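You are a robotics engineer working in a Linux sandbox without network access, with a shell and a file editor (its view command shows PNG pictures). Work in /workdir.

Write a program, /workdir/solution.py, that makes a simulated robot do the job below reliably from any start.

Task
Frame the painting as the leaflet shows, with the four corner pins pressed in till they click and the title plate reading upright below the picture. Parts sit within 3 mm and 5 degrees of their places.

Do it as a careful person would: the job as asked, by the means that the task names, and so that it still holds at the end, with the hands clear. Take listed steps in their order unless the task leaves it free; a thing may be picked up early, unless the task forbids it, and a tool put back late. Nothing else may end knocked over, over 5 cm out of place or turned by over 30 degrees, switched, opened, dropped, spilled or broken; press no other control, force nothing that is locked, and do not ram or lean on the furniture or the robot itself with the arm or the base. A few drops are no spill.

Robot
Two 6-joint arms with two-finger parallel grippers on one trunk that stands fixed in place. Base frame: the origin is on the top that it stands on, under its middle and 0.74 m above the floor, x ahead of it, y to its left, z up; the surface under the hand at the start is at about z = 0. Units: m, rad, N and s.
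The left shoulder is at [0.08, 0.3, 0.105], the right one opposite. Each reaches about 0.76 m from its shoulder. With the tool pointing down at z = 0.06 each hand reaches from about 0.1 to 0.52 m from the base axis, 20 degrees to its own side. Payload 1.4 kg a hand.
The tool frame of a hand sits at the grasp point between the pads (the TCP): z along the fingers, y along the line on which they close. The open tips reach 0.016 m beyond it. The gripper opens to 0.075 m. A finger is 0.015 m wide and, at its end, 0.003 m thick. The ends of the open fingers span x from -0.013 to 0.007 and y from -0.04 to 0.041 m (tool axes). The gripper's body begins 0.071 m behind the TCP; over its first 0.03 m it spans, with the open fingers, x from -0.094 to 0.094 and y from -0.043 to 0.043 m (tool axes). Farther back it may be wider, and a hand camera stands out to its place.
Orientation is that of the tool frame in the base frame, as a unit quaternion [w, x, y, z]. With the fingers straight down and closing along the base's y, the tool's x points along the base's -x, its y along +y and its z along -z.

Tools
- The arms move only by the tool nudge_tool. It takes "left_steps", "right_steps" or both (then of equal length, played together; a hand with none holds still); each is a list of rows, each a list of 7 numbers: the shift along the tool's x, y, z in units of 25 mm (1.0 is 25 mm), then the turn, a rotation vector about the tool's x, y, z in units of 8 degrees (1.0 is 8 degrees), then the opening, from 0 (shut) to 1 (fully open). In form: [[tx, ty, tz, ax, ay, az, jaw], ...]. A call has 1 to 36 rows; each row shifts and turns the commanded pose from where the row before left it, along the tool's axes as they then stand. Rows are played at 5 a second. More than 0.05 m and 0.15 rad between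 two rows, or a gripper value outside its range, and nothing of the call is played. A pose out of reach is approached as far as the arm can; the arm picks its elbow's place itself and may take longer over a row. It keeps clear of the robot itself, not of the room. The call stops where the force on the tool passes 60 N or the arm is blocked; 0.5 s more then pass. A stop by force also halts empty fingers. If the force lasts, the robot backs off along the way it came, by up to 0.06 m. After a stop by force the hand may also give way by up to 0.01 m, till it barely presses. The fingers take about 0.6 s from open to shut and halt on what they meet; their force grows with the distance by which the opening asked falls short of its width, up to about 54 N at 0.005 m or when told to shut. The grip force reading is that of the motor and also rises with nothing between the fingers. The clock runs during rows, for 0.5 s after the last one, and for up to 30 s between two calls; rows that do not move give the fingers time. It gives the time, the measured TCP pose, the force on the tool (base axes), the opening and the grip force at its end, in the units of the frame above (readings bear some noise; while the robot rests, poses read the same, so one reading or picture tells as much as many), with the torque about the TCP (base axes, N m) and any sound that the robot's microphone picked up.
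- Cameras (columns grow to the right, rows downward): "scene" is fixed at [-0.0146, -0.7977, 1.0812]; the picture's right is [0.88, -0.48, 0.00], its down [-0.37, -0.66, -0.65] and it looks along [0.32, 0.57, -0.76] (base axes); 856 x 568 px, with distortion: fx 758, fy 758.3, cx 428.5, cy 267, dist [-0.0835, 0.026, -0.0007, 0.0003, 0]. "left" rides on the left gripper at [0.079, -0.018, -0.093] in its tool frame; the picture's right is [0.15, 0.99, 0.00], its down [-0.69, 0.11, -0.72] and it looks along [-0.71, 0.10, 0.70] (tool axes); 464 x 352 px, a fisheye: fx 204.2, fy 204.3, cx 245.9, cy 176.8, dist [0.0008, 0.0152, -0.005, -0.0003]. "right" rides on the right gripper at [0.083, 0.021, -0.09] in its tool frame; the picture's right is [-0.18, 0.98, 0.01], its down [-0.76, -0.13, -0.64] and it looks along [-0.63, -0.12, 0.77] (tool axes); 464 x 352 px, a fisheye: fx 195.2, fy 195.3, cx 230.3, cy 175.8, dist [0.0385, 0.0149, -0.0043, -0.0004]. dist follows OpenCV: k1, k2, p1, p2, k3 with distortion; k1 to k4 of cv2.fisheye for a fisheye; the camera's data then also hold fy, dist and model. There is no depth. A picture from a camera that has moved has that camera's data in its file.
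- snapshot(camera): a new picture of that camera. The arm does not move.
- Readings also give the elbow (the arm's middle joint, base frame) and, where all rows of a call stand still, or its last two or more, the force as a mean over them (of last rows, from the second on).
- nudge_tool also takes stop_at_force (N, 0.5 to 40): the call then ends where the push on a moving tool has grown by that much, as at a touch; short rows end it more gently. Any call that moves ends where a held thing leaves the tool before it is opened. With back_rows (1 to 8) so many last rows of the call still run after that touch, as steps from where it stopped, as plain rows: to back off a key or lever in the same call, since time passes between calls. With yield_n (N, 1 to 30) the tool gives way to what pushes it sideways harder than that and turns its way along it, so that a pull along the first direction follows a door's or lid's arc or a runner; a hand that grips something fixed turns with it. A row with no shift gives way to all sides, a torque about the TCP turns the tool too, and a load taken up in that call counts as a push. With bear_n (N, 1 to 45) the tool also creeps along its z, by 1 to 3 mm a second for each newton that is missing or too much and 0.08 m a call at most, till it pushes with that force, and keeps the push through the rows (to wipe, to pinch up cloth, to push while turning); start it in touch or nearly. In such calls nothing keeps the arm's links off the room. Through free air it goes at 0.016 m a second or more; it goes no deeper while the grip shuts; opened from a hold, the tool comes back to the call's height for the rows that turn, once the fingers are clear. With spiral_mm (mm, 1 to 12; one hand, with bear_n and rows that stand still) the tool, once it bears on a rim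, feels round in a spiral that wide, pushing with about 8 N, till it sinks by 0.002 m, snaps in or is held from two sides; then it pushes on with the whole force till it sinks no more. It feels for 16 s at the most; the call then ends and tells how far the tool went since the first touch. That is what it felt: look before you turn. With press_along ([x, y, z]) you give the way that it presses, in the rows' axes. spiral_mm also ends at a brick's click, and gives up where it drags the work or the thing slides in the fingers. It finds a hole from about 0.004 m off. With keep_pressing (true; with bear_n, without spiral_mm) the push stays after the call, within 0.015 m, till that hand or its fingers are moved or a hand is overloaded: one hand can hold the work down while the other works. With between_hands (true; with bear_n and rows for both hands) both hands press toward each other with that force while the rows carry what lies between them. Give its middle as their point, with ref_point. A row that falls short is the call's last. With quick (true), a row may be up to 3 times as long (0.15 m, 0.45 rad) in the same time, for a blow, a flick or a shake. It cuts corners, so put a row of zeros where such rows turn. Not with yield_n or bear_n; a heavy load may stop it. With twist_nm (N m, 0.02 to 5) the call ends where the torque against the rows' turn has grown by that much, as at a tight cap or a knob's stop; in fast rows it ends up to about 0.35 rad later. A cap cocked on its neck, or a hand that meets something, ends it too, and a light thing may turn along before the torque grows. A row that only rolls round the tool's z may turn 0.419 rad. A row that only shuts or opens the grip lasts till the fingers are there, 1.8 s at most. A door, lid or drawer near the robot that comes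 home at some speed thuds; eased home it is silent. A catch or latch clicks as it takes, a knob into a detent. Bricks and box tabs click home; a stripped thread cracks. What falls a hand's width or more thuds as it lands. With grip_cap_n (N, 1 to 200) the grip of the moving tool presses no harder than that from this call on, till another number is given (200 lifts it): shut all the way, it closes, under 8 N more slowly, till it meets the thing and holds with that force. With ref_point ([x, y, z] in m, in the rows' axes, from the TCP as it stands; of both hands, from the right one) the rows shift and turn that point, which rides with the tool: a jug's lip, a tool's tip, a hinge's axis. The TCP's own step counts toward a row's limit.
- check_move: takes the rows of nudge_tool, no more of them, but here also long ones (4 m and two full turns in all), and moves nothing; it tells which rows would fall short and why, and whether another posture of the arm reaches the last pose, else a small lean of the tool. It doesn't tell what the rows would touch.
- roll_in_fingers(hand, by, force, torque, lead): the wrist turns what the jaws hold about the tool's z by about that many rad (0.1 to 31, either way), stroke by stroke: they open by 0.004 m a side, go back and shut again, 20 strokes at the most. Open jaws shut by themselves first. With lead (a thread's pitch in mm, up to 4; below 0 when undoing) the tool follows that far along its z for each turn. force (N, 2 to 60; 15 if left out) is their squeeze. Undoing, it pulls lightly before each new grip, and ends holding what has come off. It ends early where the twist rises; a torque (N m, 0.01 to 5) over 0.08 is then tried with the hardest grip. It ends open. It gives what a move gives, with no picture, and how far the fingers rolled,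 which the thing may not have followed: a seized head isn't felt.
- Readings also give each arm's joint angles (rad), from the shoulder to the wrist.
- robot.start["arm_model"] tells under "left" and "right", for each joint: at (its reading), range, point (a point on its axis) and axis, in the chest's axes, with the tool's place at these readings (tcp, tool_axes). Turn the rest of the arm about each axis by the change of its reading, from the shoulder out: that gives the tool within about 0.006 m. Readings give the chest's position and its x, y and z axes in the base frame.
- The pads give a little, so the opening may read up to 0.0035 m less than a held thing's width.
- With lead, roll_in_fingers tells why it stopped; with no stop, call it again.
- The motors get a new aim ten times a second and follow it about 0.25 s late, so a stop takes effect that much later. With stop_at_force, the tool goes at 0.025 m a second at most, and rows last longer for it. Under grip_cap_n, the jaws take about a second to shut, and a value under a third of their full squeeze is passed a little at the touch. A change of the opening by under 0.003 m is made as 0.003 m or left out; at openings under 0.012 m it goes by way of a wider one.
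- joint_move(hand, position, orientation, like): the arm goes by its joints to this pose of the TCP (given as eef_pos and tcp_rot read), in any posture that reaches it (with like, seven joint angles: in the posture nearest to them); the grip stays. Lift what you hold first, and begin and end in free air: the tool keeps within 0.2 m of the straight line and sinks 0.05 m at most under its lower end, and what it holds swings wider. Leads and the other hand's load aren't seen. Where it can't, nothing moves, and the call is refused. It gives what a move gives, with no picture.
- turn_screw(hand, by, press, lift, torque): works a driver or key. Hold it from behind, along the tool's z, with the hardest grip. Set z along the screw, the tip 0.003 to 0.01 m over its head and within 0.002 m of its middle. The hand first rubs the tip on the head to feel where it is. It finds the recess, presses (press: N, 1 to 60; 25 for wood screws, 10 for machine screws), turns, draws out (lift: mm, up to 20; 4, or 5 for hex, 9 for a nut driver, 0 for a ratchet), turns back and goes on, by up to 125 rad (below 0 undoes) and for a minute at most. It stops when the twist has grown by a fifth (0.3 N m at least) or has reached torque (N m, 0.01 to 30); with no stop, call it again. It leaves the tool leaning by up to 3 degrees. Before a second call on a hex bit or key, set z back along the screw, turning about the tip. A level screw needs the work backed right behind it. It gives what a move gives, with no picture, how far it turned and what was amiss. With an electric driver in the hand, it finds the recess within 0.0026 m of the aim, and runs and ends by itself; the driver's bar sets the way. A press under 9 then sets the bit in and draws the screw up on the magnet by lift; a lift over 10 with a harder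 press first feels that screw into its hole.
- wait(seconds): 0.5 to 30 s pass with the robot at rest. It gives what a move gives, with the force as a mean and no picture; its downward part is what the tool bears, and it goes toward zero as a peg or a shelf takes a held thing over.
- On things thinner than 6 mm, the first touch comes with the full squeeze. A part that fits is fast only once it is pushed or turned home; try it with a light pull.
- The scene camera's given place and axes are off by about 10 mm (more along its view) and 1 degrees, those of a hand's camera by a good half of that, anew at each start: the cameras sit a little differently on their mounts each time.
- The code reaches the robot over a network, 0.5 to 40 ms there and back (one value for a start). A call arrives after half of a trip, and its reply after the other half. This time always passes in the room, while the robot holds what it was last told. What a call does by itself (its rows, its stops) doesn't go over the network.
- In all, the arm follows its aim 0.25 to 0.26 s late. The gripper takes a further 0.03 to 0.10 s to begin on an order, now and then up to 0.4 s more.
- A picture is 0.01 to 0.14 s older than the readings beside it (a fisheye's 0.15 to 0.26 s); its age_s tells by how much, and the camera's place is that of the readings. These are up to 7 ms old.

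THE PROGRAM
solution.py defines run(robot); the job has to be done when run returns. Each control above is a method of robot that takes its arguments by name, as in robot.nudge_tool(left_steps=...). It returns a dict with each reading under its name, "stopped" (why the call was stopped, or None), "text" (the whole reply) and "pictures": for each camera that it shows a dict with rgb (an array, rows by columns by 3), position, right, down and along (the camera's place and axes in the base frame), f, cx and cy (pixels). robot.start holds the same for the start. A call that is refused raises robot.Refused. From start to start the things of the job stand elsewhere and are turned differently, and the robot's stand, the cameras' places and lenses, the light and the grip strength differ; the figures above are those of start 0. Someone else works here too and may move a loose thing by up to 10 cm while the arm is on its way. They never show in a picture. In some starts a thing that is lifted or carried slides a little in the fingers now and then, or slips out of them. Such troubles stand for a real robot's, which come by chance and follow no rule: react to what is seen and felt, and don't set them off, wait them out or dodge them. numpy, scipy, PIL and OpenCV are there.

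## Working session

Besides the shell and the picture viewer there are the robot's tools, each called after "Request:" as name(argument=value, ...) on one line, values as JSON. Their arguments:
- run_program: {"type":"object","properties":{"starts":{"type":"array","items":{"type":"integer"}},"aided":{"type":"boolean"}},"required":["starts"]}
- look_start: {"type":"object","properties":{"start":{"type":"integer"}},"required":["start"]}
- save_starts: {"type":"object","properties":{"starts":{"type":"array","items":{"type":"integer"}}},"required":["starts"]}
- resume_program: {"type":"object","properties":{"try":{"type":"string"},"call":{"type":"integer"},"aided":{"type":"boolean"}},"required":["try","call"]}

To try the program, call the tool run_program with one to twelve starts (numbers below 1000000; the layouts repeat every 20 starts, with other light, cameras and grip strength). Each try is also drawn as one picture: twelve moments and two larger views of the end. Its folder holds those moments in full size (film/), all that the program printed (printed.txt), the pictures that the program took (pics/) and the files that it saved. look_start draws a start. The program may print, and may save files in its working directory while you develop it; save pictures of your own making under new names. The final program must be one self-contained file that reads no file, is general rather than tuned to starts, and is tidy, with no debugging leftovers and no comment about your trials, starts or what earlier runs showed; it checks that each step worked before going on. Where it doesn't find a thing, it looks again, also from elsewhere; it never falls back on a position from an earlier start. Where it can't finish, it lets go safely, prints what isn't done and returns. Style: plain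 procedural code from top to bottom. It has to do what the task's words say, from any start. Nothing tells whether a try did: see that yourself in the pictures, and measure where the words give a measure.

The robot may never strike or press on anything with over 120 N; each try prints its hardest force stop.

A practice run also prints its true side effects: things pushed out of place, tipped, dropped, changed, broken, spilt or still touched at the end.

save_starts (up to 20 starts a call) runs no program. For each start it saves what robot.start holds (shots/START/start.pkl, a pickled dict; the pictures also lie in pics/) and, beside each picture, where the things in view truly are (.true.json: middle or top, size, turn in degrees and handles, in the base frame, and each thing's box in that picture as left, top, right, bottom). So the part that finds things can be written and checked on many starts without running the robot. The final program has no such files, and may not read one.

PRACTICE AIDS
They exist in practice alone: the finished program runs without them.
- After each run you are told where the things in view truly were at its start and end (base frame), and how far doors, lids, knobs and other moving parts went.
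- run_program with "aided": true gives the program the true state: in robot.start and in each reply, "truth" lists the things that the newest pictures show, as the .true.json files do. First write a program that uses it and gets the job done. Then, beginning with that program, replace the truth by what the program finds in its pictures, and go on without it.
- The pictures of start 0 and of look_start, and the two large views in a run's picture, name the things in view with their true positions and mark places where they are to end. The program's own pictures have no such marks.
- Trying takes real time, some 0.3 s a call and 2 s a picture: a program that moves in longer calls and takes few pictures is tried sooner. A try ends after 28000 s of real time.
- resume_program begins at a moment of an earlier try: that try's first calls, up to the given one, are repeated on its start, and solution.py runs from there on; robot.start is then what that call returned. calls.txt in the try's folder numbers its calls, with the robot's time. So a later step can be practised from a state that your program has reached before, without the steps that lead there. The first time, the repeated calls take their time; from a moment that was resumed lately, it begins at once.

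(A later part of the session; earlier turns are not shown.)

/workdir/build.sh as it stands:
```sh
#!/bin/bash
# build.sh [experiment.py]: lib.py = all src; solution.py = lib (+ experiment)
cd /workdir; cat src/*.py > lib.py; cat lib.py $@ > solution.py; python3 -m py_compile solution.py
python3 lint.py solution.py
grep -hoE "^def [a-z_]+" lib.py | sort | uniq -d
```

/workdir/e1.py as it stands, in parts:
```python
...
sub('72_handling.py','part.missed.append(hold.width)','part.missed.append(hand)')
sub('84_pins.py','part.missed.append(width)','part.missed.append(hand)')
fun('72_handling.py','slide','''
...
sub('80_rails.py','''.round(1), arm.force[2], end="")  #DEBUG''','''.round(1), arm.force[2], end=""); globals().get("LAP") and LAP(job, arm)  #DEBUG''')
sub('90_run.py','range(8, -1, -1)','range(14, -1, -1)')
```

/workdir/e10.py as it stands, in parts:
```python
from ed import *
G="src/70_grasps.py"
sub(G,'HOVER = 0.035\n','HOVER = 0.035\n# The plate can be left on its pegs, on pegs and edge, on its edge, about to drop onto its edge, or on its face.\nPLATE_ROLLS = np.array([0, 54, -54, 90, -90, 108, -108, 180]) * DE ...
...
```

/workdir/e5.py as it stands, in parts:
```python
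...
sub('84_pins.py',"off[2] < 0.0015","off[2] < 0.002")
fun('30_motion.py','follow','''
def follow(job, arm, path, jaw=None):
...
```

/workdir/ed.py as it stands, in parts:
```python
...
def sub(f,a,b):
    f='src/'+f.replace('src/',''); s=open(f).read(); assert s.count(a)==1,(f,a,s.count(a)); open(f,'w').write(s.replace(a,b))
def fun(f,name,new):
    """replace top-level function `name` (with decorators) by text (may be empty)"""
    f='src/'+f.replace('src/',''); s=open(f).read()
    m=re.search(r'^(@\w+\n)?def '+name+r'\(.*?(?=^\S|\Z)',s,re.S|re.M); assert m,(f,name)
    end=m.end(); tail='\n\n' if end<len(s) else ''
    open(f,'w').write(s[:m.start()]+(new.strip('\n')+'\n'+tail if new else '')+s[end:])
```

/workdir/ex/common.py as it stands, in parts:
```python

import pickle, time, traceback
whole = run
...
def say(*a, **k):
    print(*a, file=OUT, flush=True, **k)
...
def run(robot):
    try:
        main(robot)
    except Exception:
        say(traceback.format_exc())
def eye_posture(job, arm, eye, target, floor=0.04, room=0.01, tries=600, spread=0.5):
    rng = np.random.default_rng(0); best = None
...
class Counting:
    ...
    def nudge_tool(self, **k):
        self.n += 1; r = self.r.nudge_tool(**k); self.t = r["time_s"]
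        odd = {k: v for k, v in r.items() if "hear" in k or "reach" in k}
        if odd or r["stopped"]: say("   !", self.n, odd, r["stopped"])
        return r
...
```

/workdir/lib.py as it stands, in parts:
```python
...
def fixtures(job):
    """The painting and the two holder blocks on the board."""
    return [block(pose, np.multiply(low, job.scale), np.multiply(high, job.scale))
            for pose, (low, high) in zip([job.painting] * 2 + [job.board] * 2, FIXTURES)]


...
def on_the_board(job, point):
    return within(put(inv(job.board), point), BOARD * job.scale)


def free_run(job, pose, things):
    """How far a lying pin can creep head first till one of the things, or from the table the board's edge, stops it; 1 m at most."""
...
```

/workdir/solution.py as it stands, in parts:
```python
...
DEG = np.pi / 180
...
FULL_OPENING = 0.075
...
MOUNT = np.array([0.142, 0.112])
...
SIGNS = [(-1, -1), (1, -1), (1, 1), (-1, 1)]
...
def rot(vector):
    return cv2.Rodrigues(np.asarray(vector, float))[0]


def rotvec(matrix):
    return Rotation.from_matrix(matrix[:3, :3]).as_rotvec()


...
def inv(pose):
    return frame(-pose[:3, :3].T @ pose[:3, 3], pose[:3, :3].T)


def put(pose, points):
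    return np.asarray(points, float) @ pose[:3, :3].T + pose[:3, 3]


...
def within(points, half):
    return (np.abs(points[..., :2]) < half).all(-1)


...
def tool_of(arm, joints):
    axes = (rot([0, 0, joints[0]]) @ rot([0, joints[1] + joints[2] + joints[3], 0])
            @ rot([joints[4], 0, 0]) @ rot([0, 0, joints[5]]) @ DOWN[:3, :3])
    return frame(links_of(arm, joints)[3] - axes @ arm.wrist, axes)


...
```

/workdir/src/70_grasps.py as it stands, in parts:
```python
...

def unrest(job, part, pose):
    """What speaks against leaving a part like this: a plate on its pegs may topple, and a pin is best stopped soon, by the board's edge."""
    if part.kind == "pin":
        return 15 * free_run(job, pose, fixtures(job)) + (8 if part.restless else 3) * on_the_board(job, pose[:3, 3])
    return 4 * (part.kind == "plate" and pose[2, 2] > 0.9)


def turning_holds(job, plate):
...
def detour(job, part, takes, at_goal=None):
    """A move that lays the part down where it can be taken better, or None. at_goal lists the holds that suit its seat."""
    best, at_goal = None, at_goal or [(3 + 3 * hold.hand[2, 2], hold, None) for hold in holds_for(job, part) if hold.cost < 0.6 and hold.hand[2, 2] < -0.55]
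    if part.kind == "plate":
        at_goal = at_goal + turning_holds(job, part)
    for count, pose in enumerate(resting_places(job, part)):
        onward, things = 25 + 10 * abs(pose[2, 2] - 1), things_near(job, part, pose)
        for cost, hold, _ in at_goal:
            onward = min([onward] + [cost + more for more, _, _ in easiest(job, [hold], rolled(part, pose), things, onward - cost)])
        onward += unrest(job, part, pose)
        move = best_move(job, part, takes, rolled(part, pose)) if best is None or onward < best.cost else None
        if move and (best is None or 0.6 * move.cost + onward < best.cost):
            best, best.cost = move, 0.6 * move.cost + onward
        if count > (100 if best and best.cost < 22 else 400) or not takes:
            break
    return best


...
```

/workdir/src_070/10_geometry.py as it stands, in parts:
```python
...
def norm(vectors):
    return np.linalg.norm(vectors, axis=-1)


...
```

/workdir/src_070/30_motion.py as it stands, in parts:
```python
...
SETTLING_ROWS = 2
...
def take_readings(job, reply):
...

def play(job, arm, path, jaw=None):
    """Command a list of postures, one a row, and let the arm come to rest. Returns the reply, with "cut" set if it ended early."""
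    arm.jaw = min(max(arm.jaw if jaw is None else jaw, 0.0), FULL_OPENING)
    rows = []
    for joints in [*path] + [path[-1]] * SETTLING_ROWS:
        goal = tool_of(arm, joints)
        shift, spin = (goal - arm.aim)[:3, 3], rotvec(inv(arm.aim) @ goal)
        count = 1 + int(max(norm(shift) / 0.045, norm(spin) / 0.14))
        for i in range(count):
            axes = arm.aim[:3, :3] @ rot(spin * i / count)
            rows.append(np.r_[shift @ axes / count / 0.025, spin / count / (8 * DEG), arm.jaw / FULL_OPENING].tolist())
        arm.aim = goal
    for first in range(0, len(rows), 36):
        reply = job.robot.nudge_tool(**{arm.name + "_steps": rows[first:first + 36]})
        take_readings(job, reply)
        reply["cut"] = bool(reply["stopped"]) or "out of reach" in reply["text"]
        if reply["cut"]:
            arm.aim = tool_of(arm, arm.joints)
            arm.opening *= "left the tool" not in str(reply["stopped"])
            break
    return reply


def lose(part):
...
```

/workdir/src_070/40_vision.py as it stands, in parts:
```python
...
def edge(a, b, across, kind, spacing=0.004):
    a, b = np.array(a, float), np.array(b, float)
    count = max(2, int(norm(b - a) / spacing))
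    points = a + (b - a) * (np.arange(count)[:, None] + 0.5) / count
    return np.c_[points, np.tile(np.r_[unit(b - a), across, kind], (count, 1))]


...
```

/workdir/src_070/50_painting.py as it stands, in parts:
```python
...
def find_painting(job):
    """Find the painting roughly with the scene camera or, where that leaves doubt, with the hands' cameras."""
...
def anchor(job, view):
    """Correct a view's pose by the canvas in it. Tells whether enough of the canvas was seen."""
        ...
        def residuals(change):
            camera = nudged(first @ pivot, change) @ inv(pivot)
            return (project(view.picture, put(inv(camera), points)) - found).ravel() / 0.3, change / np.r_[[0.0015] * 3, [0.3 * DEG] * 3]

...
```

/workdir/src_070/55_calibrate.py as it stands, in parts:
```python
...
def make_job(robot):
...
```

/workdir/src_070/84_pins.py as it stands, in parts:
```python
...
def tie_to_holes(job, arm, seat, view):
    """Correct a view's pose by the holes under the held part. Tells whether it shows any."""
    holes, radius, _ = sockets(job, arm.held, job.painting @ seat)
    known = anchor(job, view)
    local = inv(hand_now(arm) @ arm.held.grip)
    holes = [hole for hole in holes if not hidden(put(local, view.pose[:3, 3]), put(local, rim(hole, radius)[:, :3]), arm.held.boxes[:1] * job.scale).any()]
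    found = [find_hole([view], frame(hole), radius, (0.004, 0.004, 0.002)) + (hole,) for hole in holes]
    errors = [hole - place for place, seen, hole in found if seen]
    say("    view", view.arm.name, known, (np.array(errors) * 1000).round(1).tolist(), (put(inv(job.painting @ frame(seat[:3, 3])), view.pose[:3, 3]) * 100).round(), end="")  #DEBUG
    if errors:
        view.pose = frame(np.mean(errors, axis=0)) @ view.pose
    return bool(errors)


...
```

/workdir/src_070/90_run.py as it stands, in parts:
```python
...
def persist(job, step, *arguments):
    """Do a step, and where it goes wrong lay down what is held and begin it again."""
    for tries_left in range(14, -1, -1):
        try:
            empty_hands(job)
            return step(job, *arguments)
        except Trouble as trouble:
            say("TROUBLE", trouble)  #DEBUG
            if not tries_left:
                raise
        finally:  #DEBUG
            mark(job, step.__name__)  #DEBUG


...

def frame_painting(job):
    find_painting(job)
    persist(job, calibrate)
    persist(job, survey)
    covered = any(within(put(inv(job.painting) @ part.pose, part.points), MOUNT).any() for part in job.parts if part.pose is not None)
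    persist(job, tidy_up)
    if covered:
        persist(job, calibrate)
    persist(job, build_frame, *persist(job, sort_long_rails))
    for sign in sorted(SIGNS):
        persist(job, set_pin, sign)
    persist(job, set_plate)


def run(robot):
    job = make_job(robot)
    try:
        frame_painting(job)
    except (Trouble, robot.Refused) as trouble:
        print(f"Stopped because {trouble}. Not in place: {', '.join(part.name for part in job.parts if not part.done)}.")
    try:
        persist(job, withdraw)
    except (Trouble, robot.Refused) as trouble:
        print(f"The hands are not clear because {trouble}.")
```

```bash
cd /workdir && cat > e11.py <<'E'
from ed import *
G="src/70_grasps.py"
fun(G,'unrest','''def unrest(job, part, pose):
    """What speaks against leaving a part like this: a plate on its pegs may topple, and a pin is best stopped soon, by the board's edge."""
    cramped = 3 * any(norm((pose[:3, 3] - arm.base)[:2]) < 0.19 for arm in job.arms)
    if part.kind == "pin":
        return cramped + 15 * free_run(job, pose, fixtures(job)) + (8 if part.restless else 3) * on_the_board(job, pose[:3, 3])
    return cramped + 4 * (part.kind == "plate" and pose[2, 2] > 0.9)
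''')
sub(G,'if count > (100 if best and best.cost < 22 else 400) or not takes:','if count > (100 if best and best.cost < (10 if part.kind == "plate" else 22) else 400) or not takes:')
E
python3 e11.py && ./build.sh ex/common.py ex/full.py; sed -n 1,74p src/10_geometry.py; cat src/40_vision.py src/50_painting.py
```

```text
# ---------------------------------------------------------------- poses and cameras

def rot(vector):
    return cv2.Rodrigues(np.asarray(vector, float))[0]


def rotvec(matrix):
    return Rotation.from_matrix(matrix[:3, :3]).as_rotvec()


def frame(place=(0, 0, 0), axes=None):
    pose = np.eye(4)
    pose[:3, 3] = place
    if axes is not None:
        pose[:3, :3] = axes
    return pose


def turn(x=0.0, y=0.0, z=0.0):
    return frame(axes=rot([x, y, z]))


def flat(x, y, z, yaw):
    return frame((x, y, z), rot([0, 0, yaw]))


def inv(pose):
    return frame(-pose[:3, :3].T @ pose[:3, 3], pose[:3, :3].T)


def put(pose, points):
    return np.asarray(points, float) @ pose[:3, :3].T + pose[:3, 3]


def nudged(pose, change):
    """The pose after a shift and a turn in its own axes."""
    return pose @ frame(change[:3], rot(change[3:6]))


def raised(pose, height):
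    return frame((0, 0, height)) @ pose


def heading(pose):
    return np.arctan2(pose[1, 0], pose[0, 0])


def wrapped(angle, period=2 * np.pi):
    return (angle + period / 2) % period - period / 2


def norm(vectors):
    return np.linalg.norm(vectors, axis=-1)


def unit(vectors):
    return vectors / (norm(vectors)[..., None] + 1e-12)


def within(points, half):
    return (np.abs(points[..., :2]) < half).all(-1)


def stated_pose(picture):
    """The camera's pose as the robot states it."""
    u, _, v = np.linalg.svd(np.array([picture["right"], picture["down"], picture["along"]]).T)
    return frame(picture["position"], u @ v)


def project(picture, points):
    """Pixels of points given in the camera's frame."""
    x, y, z = points[..., 0], points[..., 1], points[..., 2]
    k = picture["dist"]
    if picture["model"] == "fisheye":
# ---------------------------------------------------------------- pictures

def make_view(job, name, picture):
    """A picture with the best known pose of its camera, and the part of it that the robot leaves clear."""
    arm = next((arm for arm in job.arms if arm.name == name), None)
    rgb = np.float32(picture["rgb"] / (1 if arm is None else arm.cast))
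    view = SimpleNamespace(picture=picture, rgb=rgb, log=np.log(rgb + 10), arm=arm, pose=stated_pose(picture))
    if arm is None:
        view.clear = np.ones(rgb.shape[:2], np.uint8)
    else:
        view.joints, view.pose = arm.joints, hand_now(arm) @ arm.mount
        view.clear = hand_mask(arm, picture, arm.opening)
    for mate in job.arms:
        if mate is not arm:
            blot(view.clear, picture, inv(view.pose) @ hand_now(mate), hand_solids(mate.opening))
            balls = np.vstack([link_balls(mate, mate.joints), moved(hand_now(mate), hand_shape(mate, 0)[-6:])])
            blot(view.clear, picture, inv(view.pose), [ball[:3] + ball[3] * np.array(list(product((-0.8, 0.8), repeat=3))) for ball in balls])
    view.clear[:2] = view.clear[-2:] = view.clear[:, :2] = view.clear[:, -2:] = 0
    return view


def hand_solids(opening):
    """The gripper as convex pieces, each given by its corners."""
    solids = [list(product((0.007, -0.093), (y, y + 0.025), (-0.083, -0.13))) for y in (-0.05, -0.025, 0, 0.025)]
    for side, pair in product((-1, 1), zip(FINGER_SECTIONS, FINGER_SECTIONS[1:])):
        solids.append([(x, side * (opening / 2 + y), -back) for back, near, far, thick in pair
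                       for x in (near, far) for y in (0, thick)])
    return solids


def blot(clear, picture, pose, solids):
    for solid in solids:
        corners = put(pose, solid)
        if (unit(corners)[:, 2] > 0.3).any():
            hull = cv2.convexHull(np.int32(project(picture, corners) * 16))
            cv2.fillConvexPoly(clear, hull, 0, shift=4)
            cv2.polylines(clear, [hull], True, 0, 2, shift=4)


def hand_mask(arm, picture, opening):
    """The part of a hand camera's picture that neither the lens's rim nor the gripper hides."""
    height, width = picture["rgb"].shape[:2]
    clear = cv2.circle(np.zeros((height, width), np.uint8), (int(picture["cx"]), int(picture["cy"])), width // 2 - 10, 1, -1)
    blot(clear, picture, inv(arm.mount), hand_solids(opening))
    return clear


def look(job, name):
    return make_view(job, name, job.robot.snapshot(camera=name)["pictures"][name])


def from_above(eye, target):
    return unit(eye - target)[2]


def unblocked(eye, points, balls):
    """Which points have none of the balls between them and the eye."""
    way, centres = unit(points - eye), balls[:, :3] - eye
    along = way @ centres.T
    return ~((norm(centres) ** 2 - along ** 2 < (balls[:, 3] + 0.002) ** 2) & (along > 0) & (along < norm(points - eye)[:, None])).any(1)


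def go_and_look(job, arm, points, distance, liking=from_above, height=0.06, farthest=1.5):
    """Bring a hand's camera to where it sees the points well, the first one above all. Returns a view or None."""
    picture = arm.lens
    blank = SimpleNamespace(picture=picture, clear=cv2.erode(hand_mask(arm, picture, FULL_OPENING), np.ones((21, 21)), borderValue=0))
    bearing = math.atan2(*(points[0] - arm.base)[1::-1])
    mate, options = other(job, arm), []
    theirs = np.vstack([link_balls(mate, mate.joints), moved(hand_now(mate), hand_shape(mate, mate.opening))])
    for lean, side, roll, x, y, away in job.dice.uniform([-0.5, -1, -2, -0.7, -0.8, 0.9], [1.1, 1, 2, 0.7, 0.1, farthest], (1800, 6)):
        hand = flat(*points[0], bearing) @ turn(y=-lean) @ turn(x=side) @ turn(z=roll) @ DOWN
        hand = hand @ frame(-put(arm.mount, unit(np.array([x, y, 1])) * distance * away))
        joints = joints_for(arm, hand)
        if slack(arm, joints) > 0.08:
            blank.pose = hand @ arm.mount
            cost = 0.4 * away + 0.03 * np.abs(joints - arm.joints).max()
            seen = in_sight(blank, points) & unblocked(blank.pose[:3, 3], points, theirs)
            options.append((2 * seen.mean() + liking(blank.pose[:3, 3], points[0]) - cost, joints, hand))
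    shape, things, ways = hand_shape(arm, FULL_OPENING), clutter(job), 0
    for _, joints, hand in sorted(options, key=lambda option: -option[0]):
        balls = moved(hand, shape)
        if gap(balls, floors(job)) > height and gap(balls, things) > 0.02 and elbow_room(job, arm, joints, FULL_OPENING) > 0.025:
            path, ways = find_way(job, arm, joints), ways + 1
            if path is not None:
                follow(job, arm, path, FULL_OPENING)
                return look(job, arm.name)
            if ways == 3:
                break
    return None


def pixels(view, points):
    return project(view.picture, put(inv(view.pose), points))


def sample(image, at):
    """The image's values at any array of pixel positions."""
    count = at.size // 2
    padded = np.zeros((count // 128 + 1, 128, 2), np.float32)
    padded.reshape(-1, 2)[:count] = at.reshape(-1, 2)
    values = cv2.remap(image, padded, None, cv2.INTER_LINEAR).reshape((-1,) + image.shape[2:])
    return values[:count].reshape(at.shape[:-1] + image.shape[2:])


def in_sight(view, points):
    return sample(view.clear, pixels(view, points)) > 0


def on_plane(view, at, pose):
    """Where the rays through pixels meet the pose's x-y plane, in that pose's frame."""
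    camera = inv(pose) @ view.pose
    way = rays(view.picture, at) @ camera[:3, :3].T
    return camera[:3, 3] - way * (camera[2, 3] / np.minimum(way[..., 2:], -1e-3))


def grid(half, cell):
    """Points of a flat grid round the origin; x runs along the columns, y along the rows."""
    x, y = np.meshgrid(*[np.arange(-round(h / cell), round(h / cell) + 1) * cell for h in half])
    return np.stack([x, y, 0 * x], -1)


def blur(image, sigma):
    return cv2.GaussianBlur(np.float32(image), (0, 0), sigma)


def hues(log):
    """Redness and yellowness, which shadows leave nearly alone."""
    return np.stack([log[..., 0] - log[..., 1], log[..., 1] - log[..., 2]], -1)


def warmth(log):
    return log @ np.float32([1, -0.7, -0.3])


def brass(log):
    """Yellowness that is neither that of red wood nor that of green grass."""
    red = log[..., 0] - log[..., 1]
    return log[..., 1] - log[..., 2] - 0.8 * red + 4 * np.minimum(red + 0.04, 0)


def solve(residuals, count, steps=6):
    """Robust Gauss-Newton. residuals(x) gives (measured, prior) terms in units of their expected error."""
    x = np.zeros(count)
    for i in range(steps):
        measured, prior = residuals(x)
        both = np.r_[measured, prior]
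        slope = np.stack([np.concatenate(residuals(x + 1e-6 * e)) - both for e in np.eye(count)], 1) / 1e-6
        spread = max(1.5, 1.5 * np.median(np.abs(measured))) if len(measured) and i < steps - 2 else 1.5
        weight = np.r_[1 / (1 + (measured / spread) ** 2), np.ones(len(prior))]
        normal = slope.T @ (slope * weight[:, None])
        x = x - np.linalg.solve(normal, slope.T @ (both * weight))
    return x, normal


# ---------------------------------------------------------------- fitting outlines
# An outline is an array of rows: point, direction along the edge, direction across it and the kind of edge.

ANY_STEP, WARMER, BRIGHTER, GOLD_LINE, LESS_GOLD = range(5)


def edge(a, b, across, kind, spacing=0.004):
    a, b = np.array(a, float), np.array(b, float)
    count = max(2, int(norm(b - a) / spacing))
    points = a + (b - a) * (np.arange(count)[:, None] + 0.5) / count
    return np.c_[points, np.tile(np.r_[unit(b - a), across, kind], (count, 1))]


def rim(centre, radius, kind=BRIGHTER, count=16):
    angle = np.arange(count) * 2 * np.pi / count
    out = np.c_[np.cos(angle), np.sin(angle), 0 * angle]
    return np.c_[centre + radius * out, np.cross(UP, out), out, np.full(count, kind)]


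def edge_strength(before, middle, after, level, kind):
    """How much colours sampled across an edge look like its kind. The first axis runs over the edge's points."""
    strength = np.zeros(before.shape[:-1], np.float32)
    for which in np.unique(kind):
        rows = kind == which
        if which in (ANY_STEP, BRIGHTER):
            rise = (after[rows] - before[rows]) / (level[rows] + 10)
            strength[rows] = 0.6 * (norm(rise) / np.sqrt(3) if which == ANY_STEP else rise.mean(-1))
        elif which == GOLD_LINE:
            strength[rows] = np.log((middle[rows] + 10) / ((before[rows] + after[rows]) / 2 + 10)) @ np.float32([0, 1.5, -0.75])
        else:
            a, b = np.log(before[rows] + 10), np.log(after[rows] + 10)
            strength[rows] = 1.2 * warmth(b - a) if which == WARMER else 0.8 * (brass(a) - brass(b))
            strength[rows] += (0.25 if which == WARMER else 0.08) * abs(b - a)[..., 1]
    return strength


def edges_in(view, pose, outline):
    """The outline's points that are in sight, their kinds, their pixels and steps across them of a pixel or a millimetre."""
    outline = outline[in_sight(view, put(pose, outline[:, :3]))]
    points = outline[:, :3]
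    at = pixels(view, put(pose, points))
    normal = unit(pixels(view, put(pose, points + 1e-4 * outline[:, 3:6])) - at)[:, ::-1] * [1, -1]
    normal[((pixels(view, put(pose, points + 1e-4 * outline[:, 6:9])) - at) * normal).sum(1) < 0] *= -1
    step = np.maximum(1, 0.0008 * view.picture["f"] / norm(put(pose, points) - view.pose[:3, 3]))
    return points, outline[:, 9], at, normal * step[:, None]


def trace(view, pose, outline, reach):
    """Search the picture across each edge point. Returns points, normals, pixels found and how many were in sight."""
    points, kind, at, normal = edges_in(view, pose, outline)
    offsets = np.arange(-reach - 1.5, reach + 1.6, 0.5)
    strip = at[:, None] + offsets[:, None] * normal[:, None]
    rgb = np.mean([sample(view.rgb, strip + k * normal[:, None, ::-1] * [1, -1]) for k in (-1, 0, 1)], axis=0)
    strength = edge_strength(rgb[:, :-4], rgb[:, 2:-2], rgb[:, 4:], rgb.mean(1, keepdims=True), kind)
    best = (strength[:, 1:-1] * (1 - 0.4 * (offsets[3:-3] / reach) ** 2)).argmax(1) + 1
    before, peak, after = (strength[np.arange(len(at)), best + k] for k in (-1, 0, 1))
    found = at + normal * (offsets[best + 2] + 0.25 * (after - before) / np.maximum(2 * peak - before - after, 1e-6))[:, None]
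    good = (peak > 0.03) & (peak >= before) & (peak >= after) & (sample(view.clear, found) > 0)
    return points[good], (normal / norm(normal)[:, None] ** 2)[good], found[good], len(at)


def search(dice, views, pose, outline_for, leeway, rounds):
    """Try many poses round a guess and keep the one whose outline lies on the clearest edges. Returns it and its score."""
    total = np.zeros(6)
    for _ in range(rounds):
        changes = dice.normal(size=(250, 6)) * 10 ** dice.uniform(-1, 0.2, (250, 1)) * (dice.uniform(size=(250, 6)) < 0.4) * leeway
        changes[0] = 0
        strengths = [np.zeros((5, len(changes)))]
        for view in views:
            points, kind, _, normal = edges_in(view, pose, outline_for(put(inv(pose), view.pose[:3, 3])))
            tried = points[:, None] + changes[:, :3] + np.cross(changes[:, 3:], points[:, None])
            at = project(view.picture, np.float32(put(inv(view.pose) @ pose, tried)))
            before, middle, after = (sample(view.rgb, at + k * normal[:, None]) for k in (-1.5, 0, 1.5))
            strengths.append(np.tanh(edge_strength(before, middle, after, middle, kind) / 0.15) * sample(view.clear, at))
        scores = np.vstack(strengths).mean(0) - 0.004 * (((total + changes) / leeway) ** 2).sum(1)
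        pose, total = nudged(pose, changes[scores.argmax()]), total + changes[scores.argmax()]
    return pose, scores.max()


def fit(views, pose, outline_for, leeway, reaches, expected=None):
    """Fit a thing's pose to its edges in the views. leeway is the expected error of each of its six freedoms.

    Returns the pose and the share of the outline in sight that was found where it should be.
    """
    first = pose if expected is None else expected
    for reach in reaches:
        traces = [trace(view, pose, outline_for(put(inv(pose), view.pose[:3, 3])), reach) for view in views]

        def residuals(change):
            tried = nudged(pose, change)
            off = inv(first) @ tried
            misses = [((pixels(view, put(tried, points)) - found) * normal).sum(1)
                      for view, (points, normal, found, _) in zip(views, traces)]
            return np.concatenate(misses) / (0.15 * reach), np.r_[off[:3, 3], rotvec(off)] / leeway

        change, _ = solve(residuals, 6)
        misses = np.abs(residuals(change)[0]) * 0.15 * reach
        pose = nudged(pose, change)
    return pose, (misses < 0.8).sum() / max(20, sum(t[3] for t in traces))


# ---------------------------------------------------------------- the painting as a landmark

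TEXEL = 0.0005
AHEAD = flat(0.38, 0, 0.01, -np.pi / 2)  # the middle of the arms' reach, where the search begins


def canvas_outline(scale, kind):
    """The raised canvas against its mount and, for an exact fit, the mount's four holes."""
    def outline_for(eye):
        rows = []
        for a, b in zip(SIGNS, SIGNS[1:] + SIGNS[:1]):
            out = np.r_[np.add(a, b) / 2, 0]
            a, b = np.r_[a * CANVAS, 0] * scale, np.r_[b * CANVAS, 0] * scale
            top = UP * CANVAS_TOP * scale * ((eye - a) @ out < 0)
            rows.append(edge(a + top, b + top, out, kind))
        if kind == ANY_STEP:
            rows += [rim(np.r_[sign * CORNER, 0] * scale, HOLE_RADIUS * scale, count=24) for sign in SIGNS]
        return np.vstack(rows)
    return outline_for


def spot_painting(view, guess, scale, span, turns):
    """Search round a guess for sky over grass inside a brown border. Returns the pose and the likeness."""
    cell = 0.004
    x, y, _ = np.moveaxis(grid(MOUNT * scale + 0.012, cell) / scale, -1, 0)
    pattern = np.zeros(x.shape + (2,), np.float32) + np.float32([0.12, 0.3])
    pattern[(abs(x) < MOUNT[0]) & (abs(y) < MOUNT[1])] = (0.3, 0.3)
    inside = (abs(x) < CANVAS[0]) & (abs(y) < CANVAS[1])
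    pattern[inside] = (-0.1, -0.12)
    pattern[inside & (y < -0.018)] = (-0.15, 0.7)
    weights = np.float32([1, 0.4])
    places, best = grid(MOUNT * scale + 0.012 + span, cell), (-1.0, guess)
    for angle in turns:
        plane = guess @ turn(z=angle)
        seen = sample(hues(blur(view.log, 1)), pixels(view, put(plane, places)))
        _, score, _, (column, row) = cv2.minMaxLoc(cv2.matchTemplate(seen * weights, pattern * weights, cv2.TM_CCOEFF_NORMED))
        if score > best[0]:
            best = score, plane @ frame(places[row + x.shape[0] // 2, column + x.shape[1] // 2])
    return best[1], best[0]


def painting_by_edges(job, view, guess):
    """The painting's pose as one view has it, or None."""
    leeway = np.r_[[0.02] * 3, [4 * DEG] * 3]
    pose, _ = fit([view], guess, canvas_outline(job.scale, WARMER), leeway, (14, 9, 5, 3))
    pose, share = fit([view], pose, canvas_outline(job.scale, ANY_STEP), leeway, (2, 1.5))
    return pose if share > 0.6 else None


def find_painting(job):
    """Find the painting roughly with the scene camera or, where that leaves doubt, with the hands' cameras."""
    best, patch = 0.0, np.vstack([np.zeros(3), grid((0.15, 0.25), 0.05).reshape(-1, 3)])
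    for y in (None, 0.06, -0.06, 0.3, -0.3):
        view = look(job, "scene") if y is None else close_look(job, patch + AHEAD[:3, 3] + (0, y, 0), 0.27, height=0.11)
        if view is not None:
            pose, likeness = spot_painting(view, AHEAD, job.scale, np.array([0.45, 0.2]), np.arange(-30, 31, 3) * DEG)
            if likeness > best:
                best, job.painting, job.site, job.board = likeness, pose, pose, pose
        if best > 0.5:
            break
    if best < 0.35:
        raise Trouble("the painting was not found")


def detail(grey):
    """Fine structure with shading and exposure taken out, as bytes."""
    band = blur(grey, 0.7) - blur(grey, 4)
    return np.uint8(np.clip(128 + 45 * band / np.sqrt(blur(band * band, 6) + 0.02 ** 2), 0, 255))


def grey(view):
    return view.log @ np.float32([0.5, 0.4, 0.1])


def learn_canvas(job, views):
    """Merge views whose poses are known into a picture of the canvas, and pick spots on it to track."""
    places = grid(CANVAS, TEXEL) + UP * CANVAS_TOP
    points = put(job.painting, places * job.scale)
    total, weights = 0.0, 1e-12
    for view in views:
        at = pixels(view, points)
        clear = sample(blur(cv2.erode(view.clear, np.ones((25, 25)), borderValue=0), 4), at)
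        weight = clear * ((view.pose[2, 3] - points[..., 2]) / norm(points - view.pose[:3, 3]) ** 2) ** 4
        total, weights = total + weight * sample(grey(view), at), weights + weight
    job.canvas = np.float32(total / weights)
    inner = np.uint8((np.abs(places[..., :2]) < CANVAS - 0.007).all(-1))
    spots = cv2.goodFeaturesToTrack(blur(job.canvas, 1), 450, 0.002, 9, mask=inner, blockSize=11)[:, 0].astype(int)
    job.spots = places[spots[:, 1], spots[:, 0]]


def follow_spots(job, view, levels):
    """Find the canvas's spots in a view, starting from where its pose puts them. Returns points and pixels."""
    height, width = view.clear.shape
    coarse = np.stack(np.meshgrid(np.arange(0.5, width, 2), np.arange(0.5, height, 2)), -1)
    place = on_plane(view, coarse, job.painting @ frame(UP * CANVAS_TOP * job.scale))[..., :2] / job.scale
    texel = cv2.resize(np.float32((place + CANVAS) / TEXEL), (2 * width, 2 * height))
    drawn = cv2.resize(cv2.remap(job.canvas, texel, None, cv2.INTER_LINEAR, borderMode=cv2.BORDER_REPLICATE), (width, height), interpolation=cv2.INTER_AREA)
    shown = view.clear * np.uint8((np.abs(cv2.resize(place, (width, height))) < CANVAS - 0.002).all(-1))
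    pair = [detail(np.where(shown, image, blur(image * shown, 5) / (blur(shown, 5) + 1e-6))) for image in (drawn, grey(view))]
    points = put(job.painting, job.spots * job.scale)
    points = points[sample(cv2.erode(shown, np.ones((7, 7))), pixels(view, points)) > 0]
    if len(points) == 0:
        return points, np.zeros((0, 2))
    found, status, error = cv2.calcOpticalFlowPyrLK(*pair, np.float32(pixels(view, points))[:, None], None, winSize=(11, 11), maxLevel=levels)
    good = (status.ravel() > 0) & (error.ravel() < 20)
    return points[good], found[good, 0]


def anchor(job, view):
    """Correct a view's pose by the canvas in it. Tells whether enough of the canvas was seen."""
    first = view.pose
    pivot = frame() if view.arm is None else inv(view.arm.mount)
    for levels in (2, 0):
        points, found = follow_spots(job, view, levels)

        def residuals(change):
            camera = nudged(first @ pivot, change) @ inv(pivot)
            return (project(view.picture, put(inv(camera), points)) - found).ravel() / 0.3, change / np.r_[[0.0015] * 3, [0.3 * DEG] * 3]

        change, _ = solve(residuals, 6)
        view.agree = (norm(residuals(change)[0].reshape(-1, 2)) < 1.5).sum()
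        if view.agree < 25:
            view.pose = first
            return False
        view.pose = nudged(first @ pivot, change) @ inv(pivot)
    return True




def follow_painting(job, view):
    """Put the painting, and all that sits on it, where the view's hand finds it. Tells whether it was seen."""
    reckoned = view.pose
    if not anchor(job, view):
        guess, likeness = spot_painting(view, job.painting, job.scale, 0.11, np.arange(-20, 21, 2) * DEG)
        pose = painting_by_edges(job, view, guess) if likeness > 0.35 else None
        view.pose = reckoned if pose is None else job.painting @ inv(pose) @ reckoned
        if pose is None or not anchor(job, view):
            view.pose = reckoned
            return False
    seen, felt = (camera @ inv(view.arm.mount) for camera in (view.pose, reckoned))
    change = flat(*felt[:3, 3], heading(felt @ inv(seen))) @ frame(-seen[:3, 3])
    job.painting, view.pose = change @ job.painting, change @ view.pose
    for part in job.parts:
        if part.seat is not None:
            part.pose = change @ part.pose
    return True
```

```bash
cd /workdir && cat src/55_calibrate.py src/59_holes.py; cat lint.py
```

```text
# ---------------------------------------------------------------- getting to know the arms

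def study_postures(job, arm, picture, count):
    """Postures, as unlike each other as may be, from which the hand's camera sees most of the canvas."""
    rng = np.random.default_rng(0)
    border = put(job.painting, canvas_outline(job.scale, WARMER)(UP)[:, :3])
    blank = SimpleNamespace(picture=picture, clear=cv2.erode(hand_mask(arm, picture, FULL_OPENING), np.ones((21, 21)), borderValue=0))
    options = []
    for _ in range(2500):
        place = job.painting[:3, 3] + rng.uniform([-0.15, -0.35, 0.08], [0.1, 0.35, 0.17])
        bearing = math.atan2(*(place - arm.base)[1::-1])
        lean, side, roll = rng.uniform([-0.15, -0.5, -1.6], [0.6, 0.5, 1.6])
        hand = flat(*place, bearing) @ turn(y=-lean) @ turn(x=side) @ turn(z=roll) @ DOWN
        joints = joints_for(arm, hand)
        if slack(arm, joints) > 0.08:
            blank.pose = hand @ arm.mount
            options.append((in_sight(blank, border).mean() - 1.5 * norm(blank.pose[:3, 3] - job.painting[:3, 3]), joints))
    options.sort(key=lambda option: -option[0])
    options = np.array([joints for _, joints in options[:70] if elbow_room(job, arm, joints, FULL_OPENING) > 0.04])
    chosen = [options[0]]
    while len(chosen) < count:
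        chosen.append(options[cdist(options * [2, 2, 1, 2, 2, 1], np.multiply(chosen, [2, 2, 1, 2, 2, 1])).min(1).argmax()])
    return sorted(chosen, key=lambda joints: joints[5])


def stand_of(arm, errors):
    """How an arm stands, given its joint offsets and a small shift and tilt. It reads about true at its rest pose."""
    rest = joints_of(arm, frame((0.4, 0.3 * arm.side, 0.13)) @ DOWN)
    shift = (tool_of(arm, rest) - tool_of(arm, rest + errors[:6]))[:3, 3] + errors[6:9]
    return frame(arm.base + shift, rot([*errors[9:11], 0])) @ frame(-arm.base)


def fit_arms(job, views):
    """Fit the arms' errors, the camera mounts and the painting's place and scale to what the views saw of the painting."""
    seen = [inv(job.painting) @ view.pose for view in views]
    leeway = np.r_[np.array([0.5, 0.5, 0.7, 3, 2, 3]) * DEG, [0.002] * 3, [0.3 * DEG] * 2, [0.005] * 3, [0.6 * DEG] * 3]

    def unpack(x):
        return flat(*(job.painting[:3, 3] + x[:3]), heading(job.painting) + x[3]), job.scale + x[4], dict(left=x[5:22], right=x[22:])

    def camera(painting, scale, local):
        return painting @ frame(local[:3, 3] * scale / job.scale, local[:3, :3])

    def residuals(x):
        painting, scale, own = unpack(x)
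        stands = {arm.name: stand_of(arm, own[arm.name]) for arm in job.arms}
        misses = []
        for view, local in zip(views, seen):
            arm, errors = view.arm, own[view.arm.name]
            reckoned = nudged(stands[arm.name] @ tool_of(arm, view.joints + errors[:6]) @ arm.stated_mount, errors[11:])
            off = inv(reckoned) @ camera(painting, scale, local)
            misses.append(np.r_[off[:3, 3] / 0.001, rotvec(off) / (0.25 * DEG)])
        tips = [put(inv(arm.tip) @ nudged(arm.stated_mount, own[arm.name][11:]), arm.tips_seen) / 0.0003
                for arm in job.arms if arm.tips_seen is not None]
        return np.concatenate(misses), np.hstack([(painting[2, 3] - 0.012) / 0.01, (scale - 0.97) / 0.03, x[5:] / np.tile(leeway, 2), *tips])

    x, _ = solve(residuals, 39, 6)
    job.misfit = residuals(x)[0].reshape(-1, 6)
    painting, scale, own = unpack(x)
    for view, local in zip(views, seen):
        view.pose = camera(painting, scale, local)
    job.site = job.board = painting @ inv(job.painting) @ job.site
    job.painting, job.scale, job.site[2, 3] = painting, scale, painting[2, 3]
    for arm in job.arms:
        arm.offset, arm.stand = own[arm.name][:6], stand_of(arm, own[arm.name])
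        arm.mount = inv(arm.tip) @ nudged(arm.stated_mount, own[arm.name][11:])


def balance_colours(job, views):
    """From now on, the hands' pictures show the board as grey."""
    board = grid(BOARD * job.scale, 0.005).reshape(-1, 3)
    board = put(job.painting, board[~within(board, MOUNT + 0.01)] + UP * BOARD_TOP)
    for arm in job.arms:
        log = np.vstack([sample(view.log, pixels(view, board))[in_sight(view, board)] for view in views if view.arm is arm])
        arm.cast = arm.cast * np.exp(np.median(log - log.mean(1, keepdims=True), axis=0))


def see_fingertips(arm, views):
    """Where the middle between the open fingertips lies in the camera's frame, or None."""
    rgb = np.mean([view.rgb for view in views], axis=0)
    view = SimpleNamespace(picture=arm.lens, rgb=rgb, pose=arm.mount, clear=np.ones(rgb.shape[:2], np.uint8))
    tip = np.array([(x, arm.opening / 2 + y, -back) for back, near, far, thick in FINGERTIP_AS_SEEN for x in (near, far) for y in (0, thick)])
    outline = np.vstack([silhouette([tip * (1, side, 1)], arm.mount[:3, 3], ANY_STEP) for side in (-1, 1)])
    pose, share = fit([view], frame(), lambda eye: outline[outline[:, 2] > -0.02], np.r_[[0.003] * 3, [1e-4] * 3], (5, 3, 2, 1.5))
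    return put(inv(arm.mount), pose[:3, 3]) if share > 0.7 else None


def calibrate(job):
    """Look at the painting from many postures to learn where the hands and their cameras truly are."""
    every, views = [], []
    for arm in job.arms:
        park(job, other(job, arm))
        for joints in study_postures(job, arm, arm.lens, 10):
            travel(job, arm, joints, FULL_OPENING)
            view = look(job, arm.name)
            every.append(view)
            guess, _ = spot_painting(view, job.painting, job.scale, 0.06, np.arange(-10, 11, 2) * DEG)
            pose = painting_by_edges(job, view, guess)
            if pose is not None:
                view.pose = job.painting @ inv(pose) @ view.pose
                views.append(view)
                fit_arms(job, views)
        if sum(view.arm is arm for view in views) < 3:
            raise Trouble(f"the {arm.name} camera could not make out the painting")
        arm.tips_seen = see_fingertips(arm, every[-10:])
    for _ in range(2):
        learn_canvas(job, views)
        for view in every:
            view.pose = hand_of(view.arm, view.joints) @ view.arm.mount
        views = [view for view in every if anchor(job, view) and anchor(job, view)] or views
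        pose, _ = fit(views, job.painting, canvas_outline(job.scale, ANY_STEP), np.r_[[0.002] * 3, [DEG] * 3], (2, 1.5))
        for view in views:
            view.pose = job.painting @ inv(pose) @ view.pose
        fit_arms(job, views)
    learn_canvas(job, views)
    balance_colours(job, views)
    say("calibrated", len(views), round(job.scale, 4), np.sqrt((job.misfit ** 2).mean(0)).round(1), [arm.tips_seen is not None for arm in job.arms])  #DEBUG
    return views  #DEBUG


def make_job(robot):
    job = SimpleNamespace(robot=robot, arms=[make_arm(robot.start, name) for name in ("left", "right")], holds={}, clicks=0,
                          parts=[make_part(name, kind) for name, kind, count in KIT for _ in range(count)],
                          painting=AHEAD, site=AHEAD, board=AHEAD, scale=0.97, dice=np.random.default_rng(0))
    take_readings(job, robot.start)
    for arm in job.arms:
        arm.lens = robot.start["pictures"][arm.name]
        arm.stated_mount = inv(arm.aim) @ stated_pose(arm.lens)
        arm.mount = inv(arm.tip) @ arm.stated_mount
    return job




# ---------------------------------------------------------------- holes as point marks

def darkness(view, pose, points, radius):
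    """How much darker than all round it the picture is at each point of the pose's frame; zero where that is not in sight."""
    ring = np.vstack([np.zeros(3), rim(np.zeros(3), 1.8 * radius, count=8)[:, :3]])
    at = project(view.picture, np.float32(put(inv(view.pose) @ pose, points[:, None] + ring)))
    light = sample(blur(view.log[..., 0], 0.8), at)
    return np.tanh(np.maximum(light[:, 1:].min(1) - light[:, 0], 0) / 0.4) * sample(view.clear, at).all(1)


def find_hole(views, pose, radius, reach):
    """Find a hole within reach (x, y, z) of a pose. Returns its middle and how many views show it."""
    points = np.stack(np.meshgrid(*[np.arange(-r, r + 1e-6, 0.001) for r in reach]), -1).reshape(-1, 3)
    dark = np.array([darkness(view, pose, points, radius) for view in views])
    best = (dark.sum(0) - 3 * norm(points)).argmax()
    shown, pose = [view for view, seen in zip(views, dark[:, best]) if seen > 0.3], pose @ frame(points[best])
    if shown:
        leeway = np.r_[np.clip(reach, 1e-5, 0.002), [1e-4] * 3]
        pose, _ = fit(shown, pose, lambda eye: rim(np.zeros(3), radius, count=24), leeway, (2, 1.5))
    return pose[:3, 3], len(shown)


def follow_board(job, view):
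    """Put the board where the view shows the holes of its pin holder."""
    holes = put(job.board, HOLDER_HOLES * job.scale)
    found = [find_hole([view], frame(hole), HOLE_RADIUS * job.scale, (0.022, 0.022, 0)) for hole in holes]
    pairs = np.array([(hole, place) for hole, (place, seen) in zip(holes, found) if seen])
    if len(pairs) > 1:
        old, new = (flat(*ends.mean(0), math.atan2(*(ends[-1] - ends[0])[1::-1])) for ends in (pairs[:, 0], pairs[:, 1]))
        if abs(heading(new @ inv(old))) < 8 * DEG and norm(put(new @ inv(old), pairs[:, 0]) - pairs[:, 1]).max() < 0.002:
            job.board = new @ inv(old) @ job.board


def holes_of(job, part, pose):
    """The upper ends of a rail's two pin holes."""
    return put(pose, np.array([[k * part.span, 0, RAIL_HEIGHT / (1 + (part.kind == "long"))] for k in (-1, 1)]) * job.scale)


def shift_by_holes(job, part, views, pose):
    """The shift along its length that brings a rail's holes to where the views show them, or None. A long rail may have four."""
    places = grid((0.08, 0.002), 0.001)
    holes = [(hole, HOLE_RADIUS) for hole in holes_of(job, part, frame())]
    holes += [(np.array([x, 0, RAIL_HEIGHT]) * job.scale, PEG_HOLE) for x in (-PEG_PLACE, PEG_PLACE) if part.kind == "long"]
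    dark = [np.max([darkness(view, pose, places.reshape(-1, 3) + hole, radius * job.scale) for view in views], axis=0) for hole, radius in holes]
    dark, shifts = max(0.0, pose[2, 2]) * np.reshape(dark, (-1,) + places.shape[:2]).max(1), places[0, :, 0]
    worth = np.where(np.abs(shifts) < 0.024, np.sort(dark, axis=0)[-2:].sum(0), 2 * dark[:2].min(0)) - 5 * np.abs(shifts)
    return pose[:3, 0] * shifts[worth.argmax()] if worth.max() > 0.45 else None


# ---------------------------------------------------------------- reading the plate

@lru_cache
def lettering():
    """The title as it stands on the plate's face, in half millimetres, bottom row first."""
    image = cv2.putText(np.zeros((200, 900), np.uint8), TITLE, (20, 150), cv2.FONT_HERSHEY_SIMPLEX, 4, 255, 16)
    x, y, width, height = cv2.boundingRect(image)
    return blur(np.pad(cv2.resize(image[y:y + height, x:x + width][::-1], (111, 17), interpolation=cv2.INTER_AREA), 3), 1.3)


def ink_on(job, pose, view, half):
    """A flat picture of the plane of the plate's face, or None where the view does not show it."""
    face = put(pose, (grid(half, 0.0005) + UP * PLATE[2]) * job.scale)
    if unit(view.pose[:3, 3] - pose[:3, 3]) @ pose[:3, 2] < 0.35 or in_sight(view, face).mean() < 0.8:
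        return None
    return -sample(grey(view), pixels(view, face))


def with_title(job, pose, score, view):
    """Turn a plate's pose the way that its title reads, and let the title count toward its score."""
    ink = ink_on(job, pose, view, (0.034, 0.009))
    if ink is None:
        return pose, score
    upright, inverted = (cv2.matchTemplate(way_up, lettering(), cv2.TM_CCOEFF_NORMED).max() for way_up in (ink, ink[::-1, ::-1].copy()))
    return pose @ turn(z=np.pi * (inverted > max(0.4, upright + 0.05))), score + 0.5 * (max(upright, inverted) - 0.4)


def title_shift(job, pose, views):
    """How far from a pose the plate lies by its title, in that pose's axes; None unless two views show the title upright there."""
    normal, total, count = 0.02 * np.eye(3), np.zeros(3), 0
    for view in views:
        ink = ink_on(job, pose, view, (0.039, 0.016))
        if ink is not None:
            matches = cv2.matchTemplate(ink, lettering(), cv2.TM_CCOEFF_NORMED)
            _, likeness, _, peak = cv2.minMaxLoc(matches)
            way = unit(put(inv(pose), view.pose[:3, 3]))
            across = (np.eye(3) - np.outer(way, way)) * (likeness > 0.47)
            normal += across
            total += across[:, :2] @ (peak - np.subtract(matches.shape[::-1], 1) / 2) * 0.0005
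            count += across.any()
    return np.linalg.solve(normal, total) if count > 1 else None
import sys, dis, builtins, types, ast, re
src=open(sys.argv[1]).read(); code=compile(src,"s","exec")
top={i.argval for i in dis.get_instructions(code) if i.opname in("STORE_NAME","STORE_GLOBAL")}|set(dir(builtins))
used=set()
def walk(c):
    ins=list(dis.get_instructions(c))
    for i in ins:
        if i.opname in("LOAD_GLOBAL","LOAD_NAME"):
            used.add(i.argval)
            if i.argval not in top and not i.argval.startswith("__"): print("UNDEFINED",i.argval,"in",c.co_name)
    for k in c.co_consts:
        if isinstance(k,types.CodeType): walk(k)
walk(code)
if len(sys.argv)>2:
    print("unused globals",top-used-set(dir(builtins)))
    for f in ast.walk(ast.parse(src)):
        if isinstance(f,ast.FunctionDef):
            st={n.id for n in ast.walk(f) if isinstance(n,ast.Name) and isinstance(n.ctx,ast.Store)}|{a.arg for a in f.args.args}
            ld={n.id for n in ast.walk(f) if isinstance(n,ast.Name) and isinstance(n.ctx,ast.Load)}
            if st-ld-{"_"}: print("unused in",f.name,st-ld-{"_"})
    t=ast.parse(src); A=[n for n in ast.walk(t) if isinstance(n,ast.Attribute)]
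    kw={k.arg for n in ast.walk(t) if isinstance(n,ast.Call) and getattr(n.func,"id","")=="SimpleNamespace" for k in n.keywords}
    print("unused attributes",({n.attr for n in A if isinstance(n.ctx,ast.Store)}|kw)-{n.attr for n in A if isinstance(n.ctx,ast.Load)})
```

```bash
cd /workdir && cat > e12.py <<'E'
from ed import *
fun("30_motion.py",'play','''def play(job, arm, path, jaw=None):
    """Command a list of postures, one a row, and let the arm come to rest. Returns the reply, with "cut" set if it ended early."""
    arm.jaw = min(max(arm.jaw if jaw is None else jaw, 0.0), FULL_OPENING)
    rows, aim = [], arm.aim
    for joints in [*path] + [path[-1]] * SETTLING_ROWS:
        goal = tool_of(arm, joints)
        way, spin = (goal - aim)[:3, 3], rotvec(inv(aim) @ goal)
        count = 1 + int(max(norm(way) / 0.045, norm(spin) / 0.14))
        for i in range(count):
            axes = aim[:3, :3] @ rot(spin * i / count)
            rows.append(np.r_[way @ axes / count / 0.025, spin / count / (8 * DEG), arm.jaw / FULL_OPENING].tolist())
        aim = goal
    for first in range(0, len(rows), 36):
        reply = job.robot.nudge_tool(**{arm.name + "_steps": rows[first:first + 36]})
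        take_readings(job, reply)
        arm.aim = tool_of(arm, arm.joints)
        arm.opening *= "left the tool" not in str(reply["stopped"])
        reply["cut"] = bool(reply["stopped"]) or "out of reach" in reply["text"]
        if reply["cut"]:
            return reply
    arm.aim = aim
    return reply
''')
sub("84_pins.py","    known = anchor(job, view)\n","    anchor(job, view)\n")
sub("84_pins.py","view.arm.name, known, ","view.arm.name, ")
sub("55_calibrate.py","    job.misfit = residuals(x)[0].reshape(-1, 6)\n","    job.misfit = residuals(x)[0].reshape(-1, 6)  #DEBUG\n")
sub("50_painting.py","""        view.agree = (norm(residuals(change)[0].reshape(-1, 2)) < 1.5).sum()
        if view.agree < 25:""","""        if (norm(residuals(change)[0].reshape(-1, 2)) < 1.5).sum() < 25:""")
sub("90_run.py","""        except Trouble as trouble:
            say("TROUBLE", trouble)  #DEBUG
""","""        except Exception:
            say("TROUBLE", sys.exception() if isinstance(sys.exception(), Trouble) else traceback.format_exc())  #DEBUG
""")
fun("90_run.py",'frame_painting','''def frame_painting(job):
    """The leaflet's steps: long rails, short rails, pins and plate."""
    find_painting(job)
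    persist(job, calibrate)
    persist(job, survey)
    covered = any(within(put(inv(job.painting) @ part.pose, part.points), MOUNT).any() for part in job.parts if part.pose is not None)
    persist(job, tidy_up)
    if covered:
        persist(job, calibrate)
    top, bottom = persist(job, sort_long_rails)
    persist(job, build_frame, top, bottom)
    for sign in sorted(SIGNS):
        persist(job, set_pin, sign)
    persist(job, set_plate)
''')
fun("90_run.py",'run','''def run(robot):
    job = make_job(robot)
    try:
        frame_painting(job)
    except Exception as trouble:
        print(f"Stopped: {trouble}. Not in place: {', '.join(part.name for part in job.parts if not part.done)}.")
    try:
        persist(job, withdraw)
    except Exception as trouble:
        print(f"The hands are not clear: {trouble}.")
''')
E
python3 e12.py && sed -i 's/^import pickle, time, traceback/import pickle, sys, time, traceback/' ex/common.py && cat > final.py <<'E'
import glob,re
s="".join(open(f).read() for f in sorted(glob.glob("/workdir/src/*.py")))
s="".join(l for l in s.splitlines(True) if not l.rstrip().endswith("#DEBUG"))
s=re.sub(r"\n+(# -----)",r"\n\n\n\1",s)
s=re.sub(r"\n{4,}","\n\n\n",s).rstrip("\n")+"\n"
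open("/workdir/solution.py","w").write(s)
E
./build.sh ex/common.py ex/full.py; python3 final.py && python3 lint.py solution.py x; wc solution.py; grep -nE "say|keep\(|truth|DEBUG|\.score|print" solution.py | cut -c1-170; awk 'length>150' solution.py | wc -l; awk 'length>140' solution.py | wc -l; grep -n "#" solution.py | grep -v "# ---"
```

```text
unused globals {'run'}
unused in liking {'target'}
unused attributes set()
  2539  17053 126613 solution.py
1439:                    part.pose, part.score = pose, score
1488:    pose, part.score = recognise(job, part, view, part.pose, leeway, 8)
1489:    if part.kind == "pin" and part.score < 0.75:
1491:        pose, part.score = max((recognise(job, part, view, guess, (4, *leeway[1:]), 8) for guess in guesses), key=lambda found: found[1])
1492:    if any_way_up and (slanting or not part.is_rail or pose[2, 2] < 0.9 or part.score < 0.6):
1493:        pose, part.score = max((pose, 0.9 * part.score), identify(job, [view], part, level_frame(part, part.pose)), key=lambda found: found[1])
1494:    if part.score < ENOUGH[part.kind] - max(0.12 * (part.seat is not None), 0.1 * (part.kind == "pin"), 0.3 * grazing * (not part.is_rail)) or is_taken(job, part, po
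2535:        print(f"Stopped: {trouble}. Not in place: {', '.join(part.name for part in job.parts if not part.done)}.")
2539:        print(f"The hands are not clear: {trouble}.")
7
17
18:# The kit's sizes at scale 1 (m); the scale is measured. Heights count from the top of the painting's mount.
36:# A finger's sections: distance behind the tip, near and far edge along the hand's x, thickness.
141:# Joints here are: swing, shoulder, elbow, wrist pitch, wrist side tilt and roll.
330:STIFFNESS = np.array([400, 400, 300, 13, 13, 13])  # N m / rad, of the joints
487:    # Rows are relative, so the tracked command would drift from the robot's if the readings did not pull it back.
659:# An outline is an array of rows: point, direction along the edge, direction across it and the kind of edge.
762:AHEAD = flat(0.38, 0, 0.01, -np.pi / 2)  # the middle of the arms' reach, where the search begins
1035:# A rail's frame lies in the middle of its underside, a pin's under its head, the plate's under its block; z is up
1036:# once the part is in place, and x runs along rails and plate.
1637:# The plate can be left on its pegs, on pegs and edge, on its edge, about to drop onto its edge, or on its face.
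```

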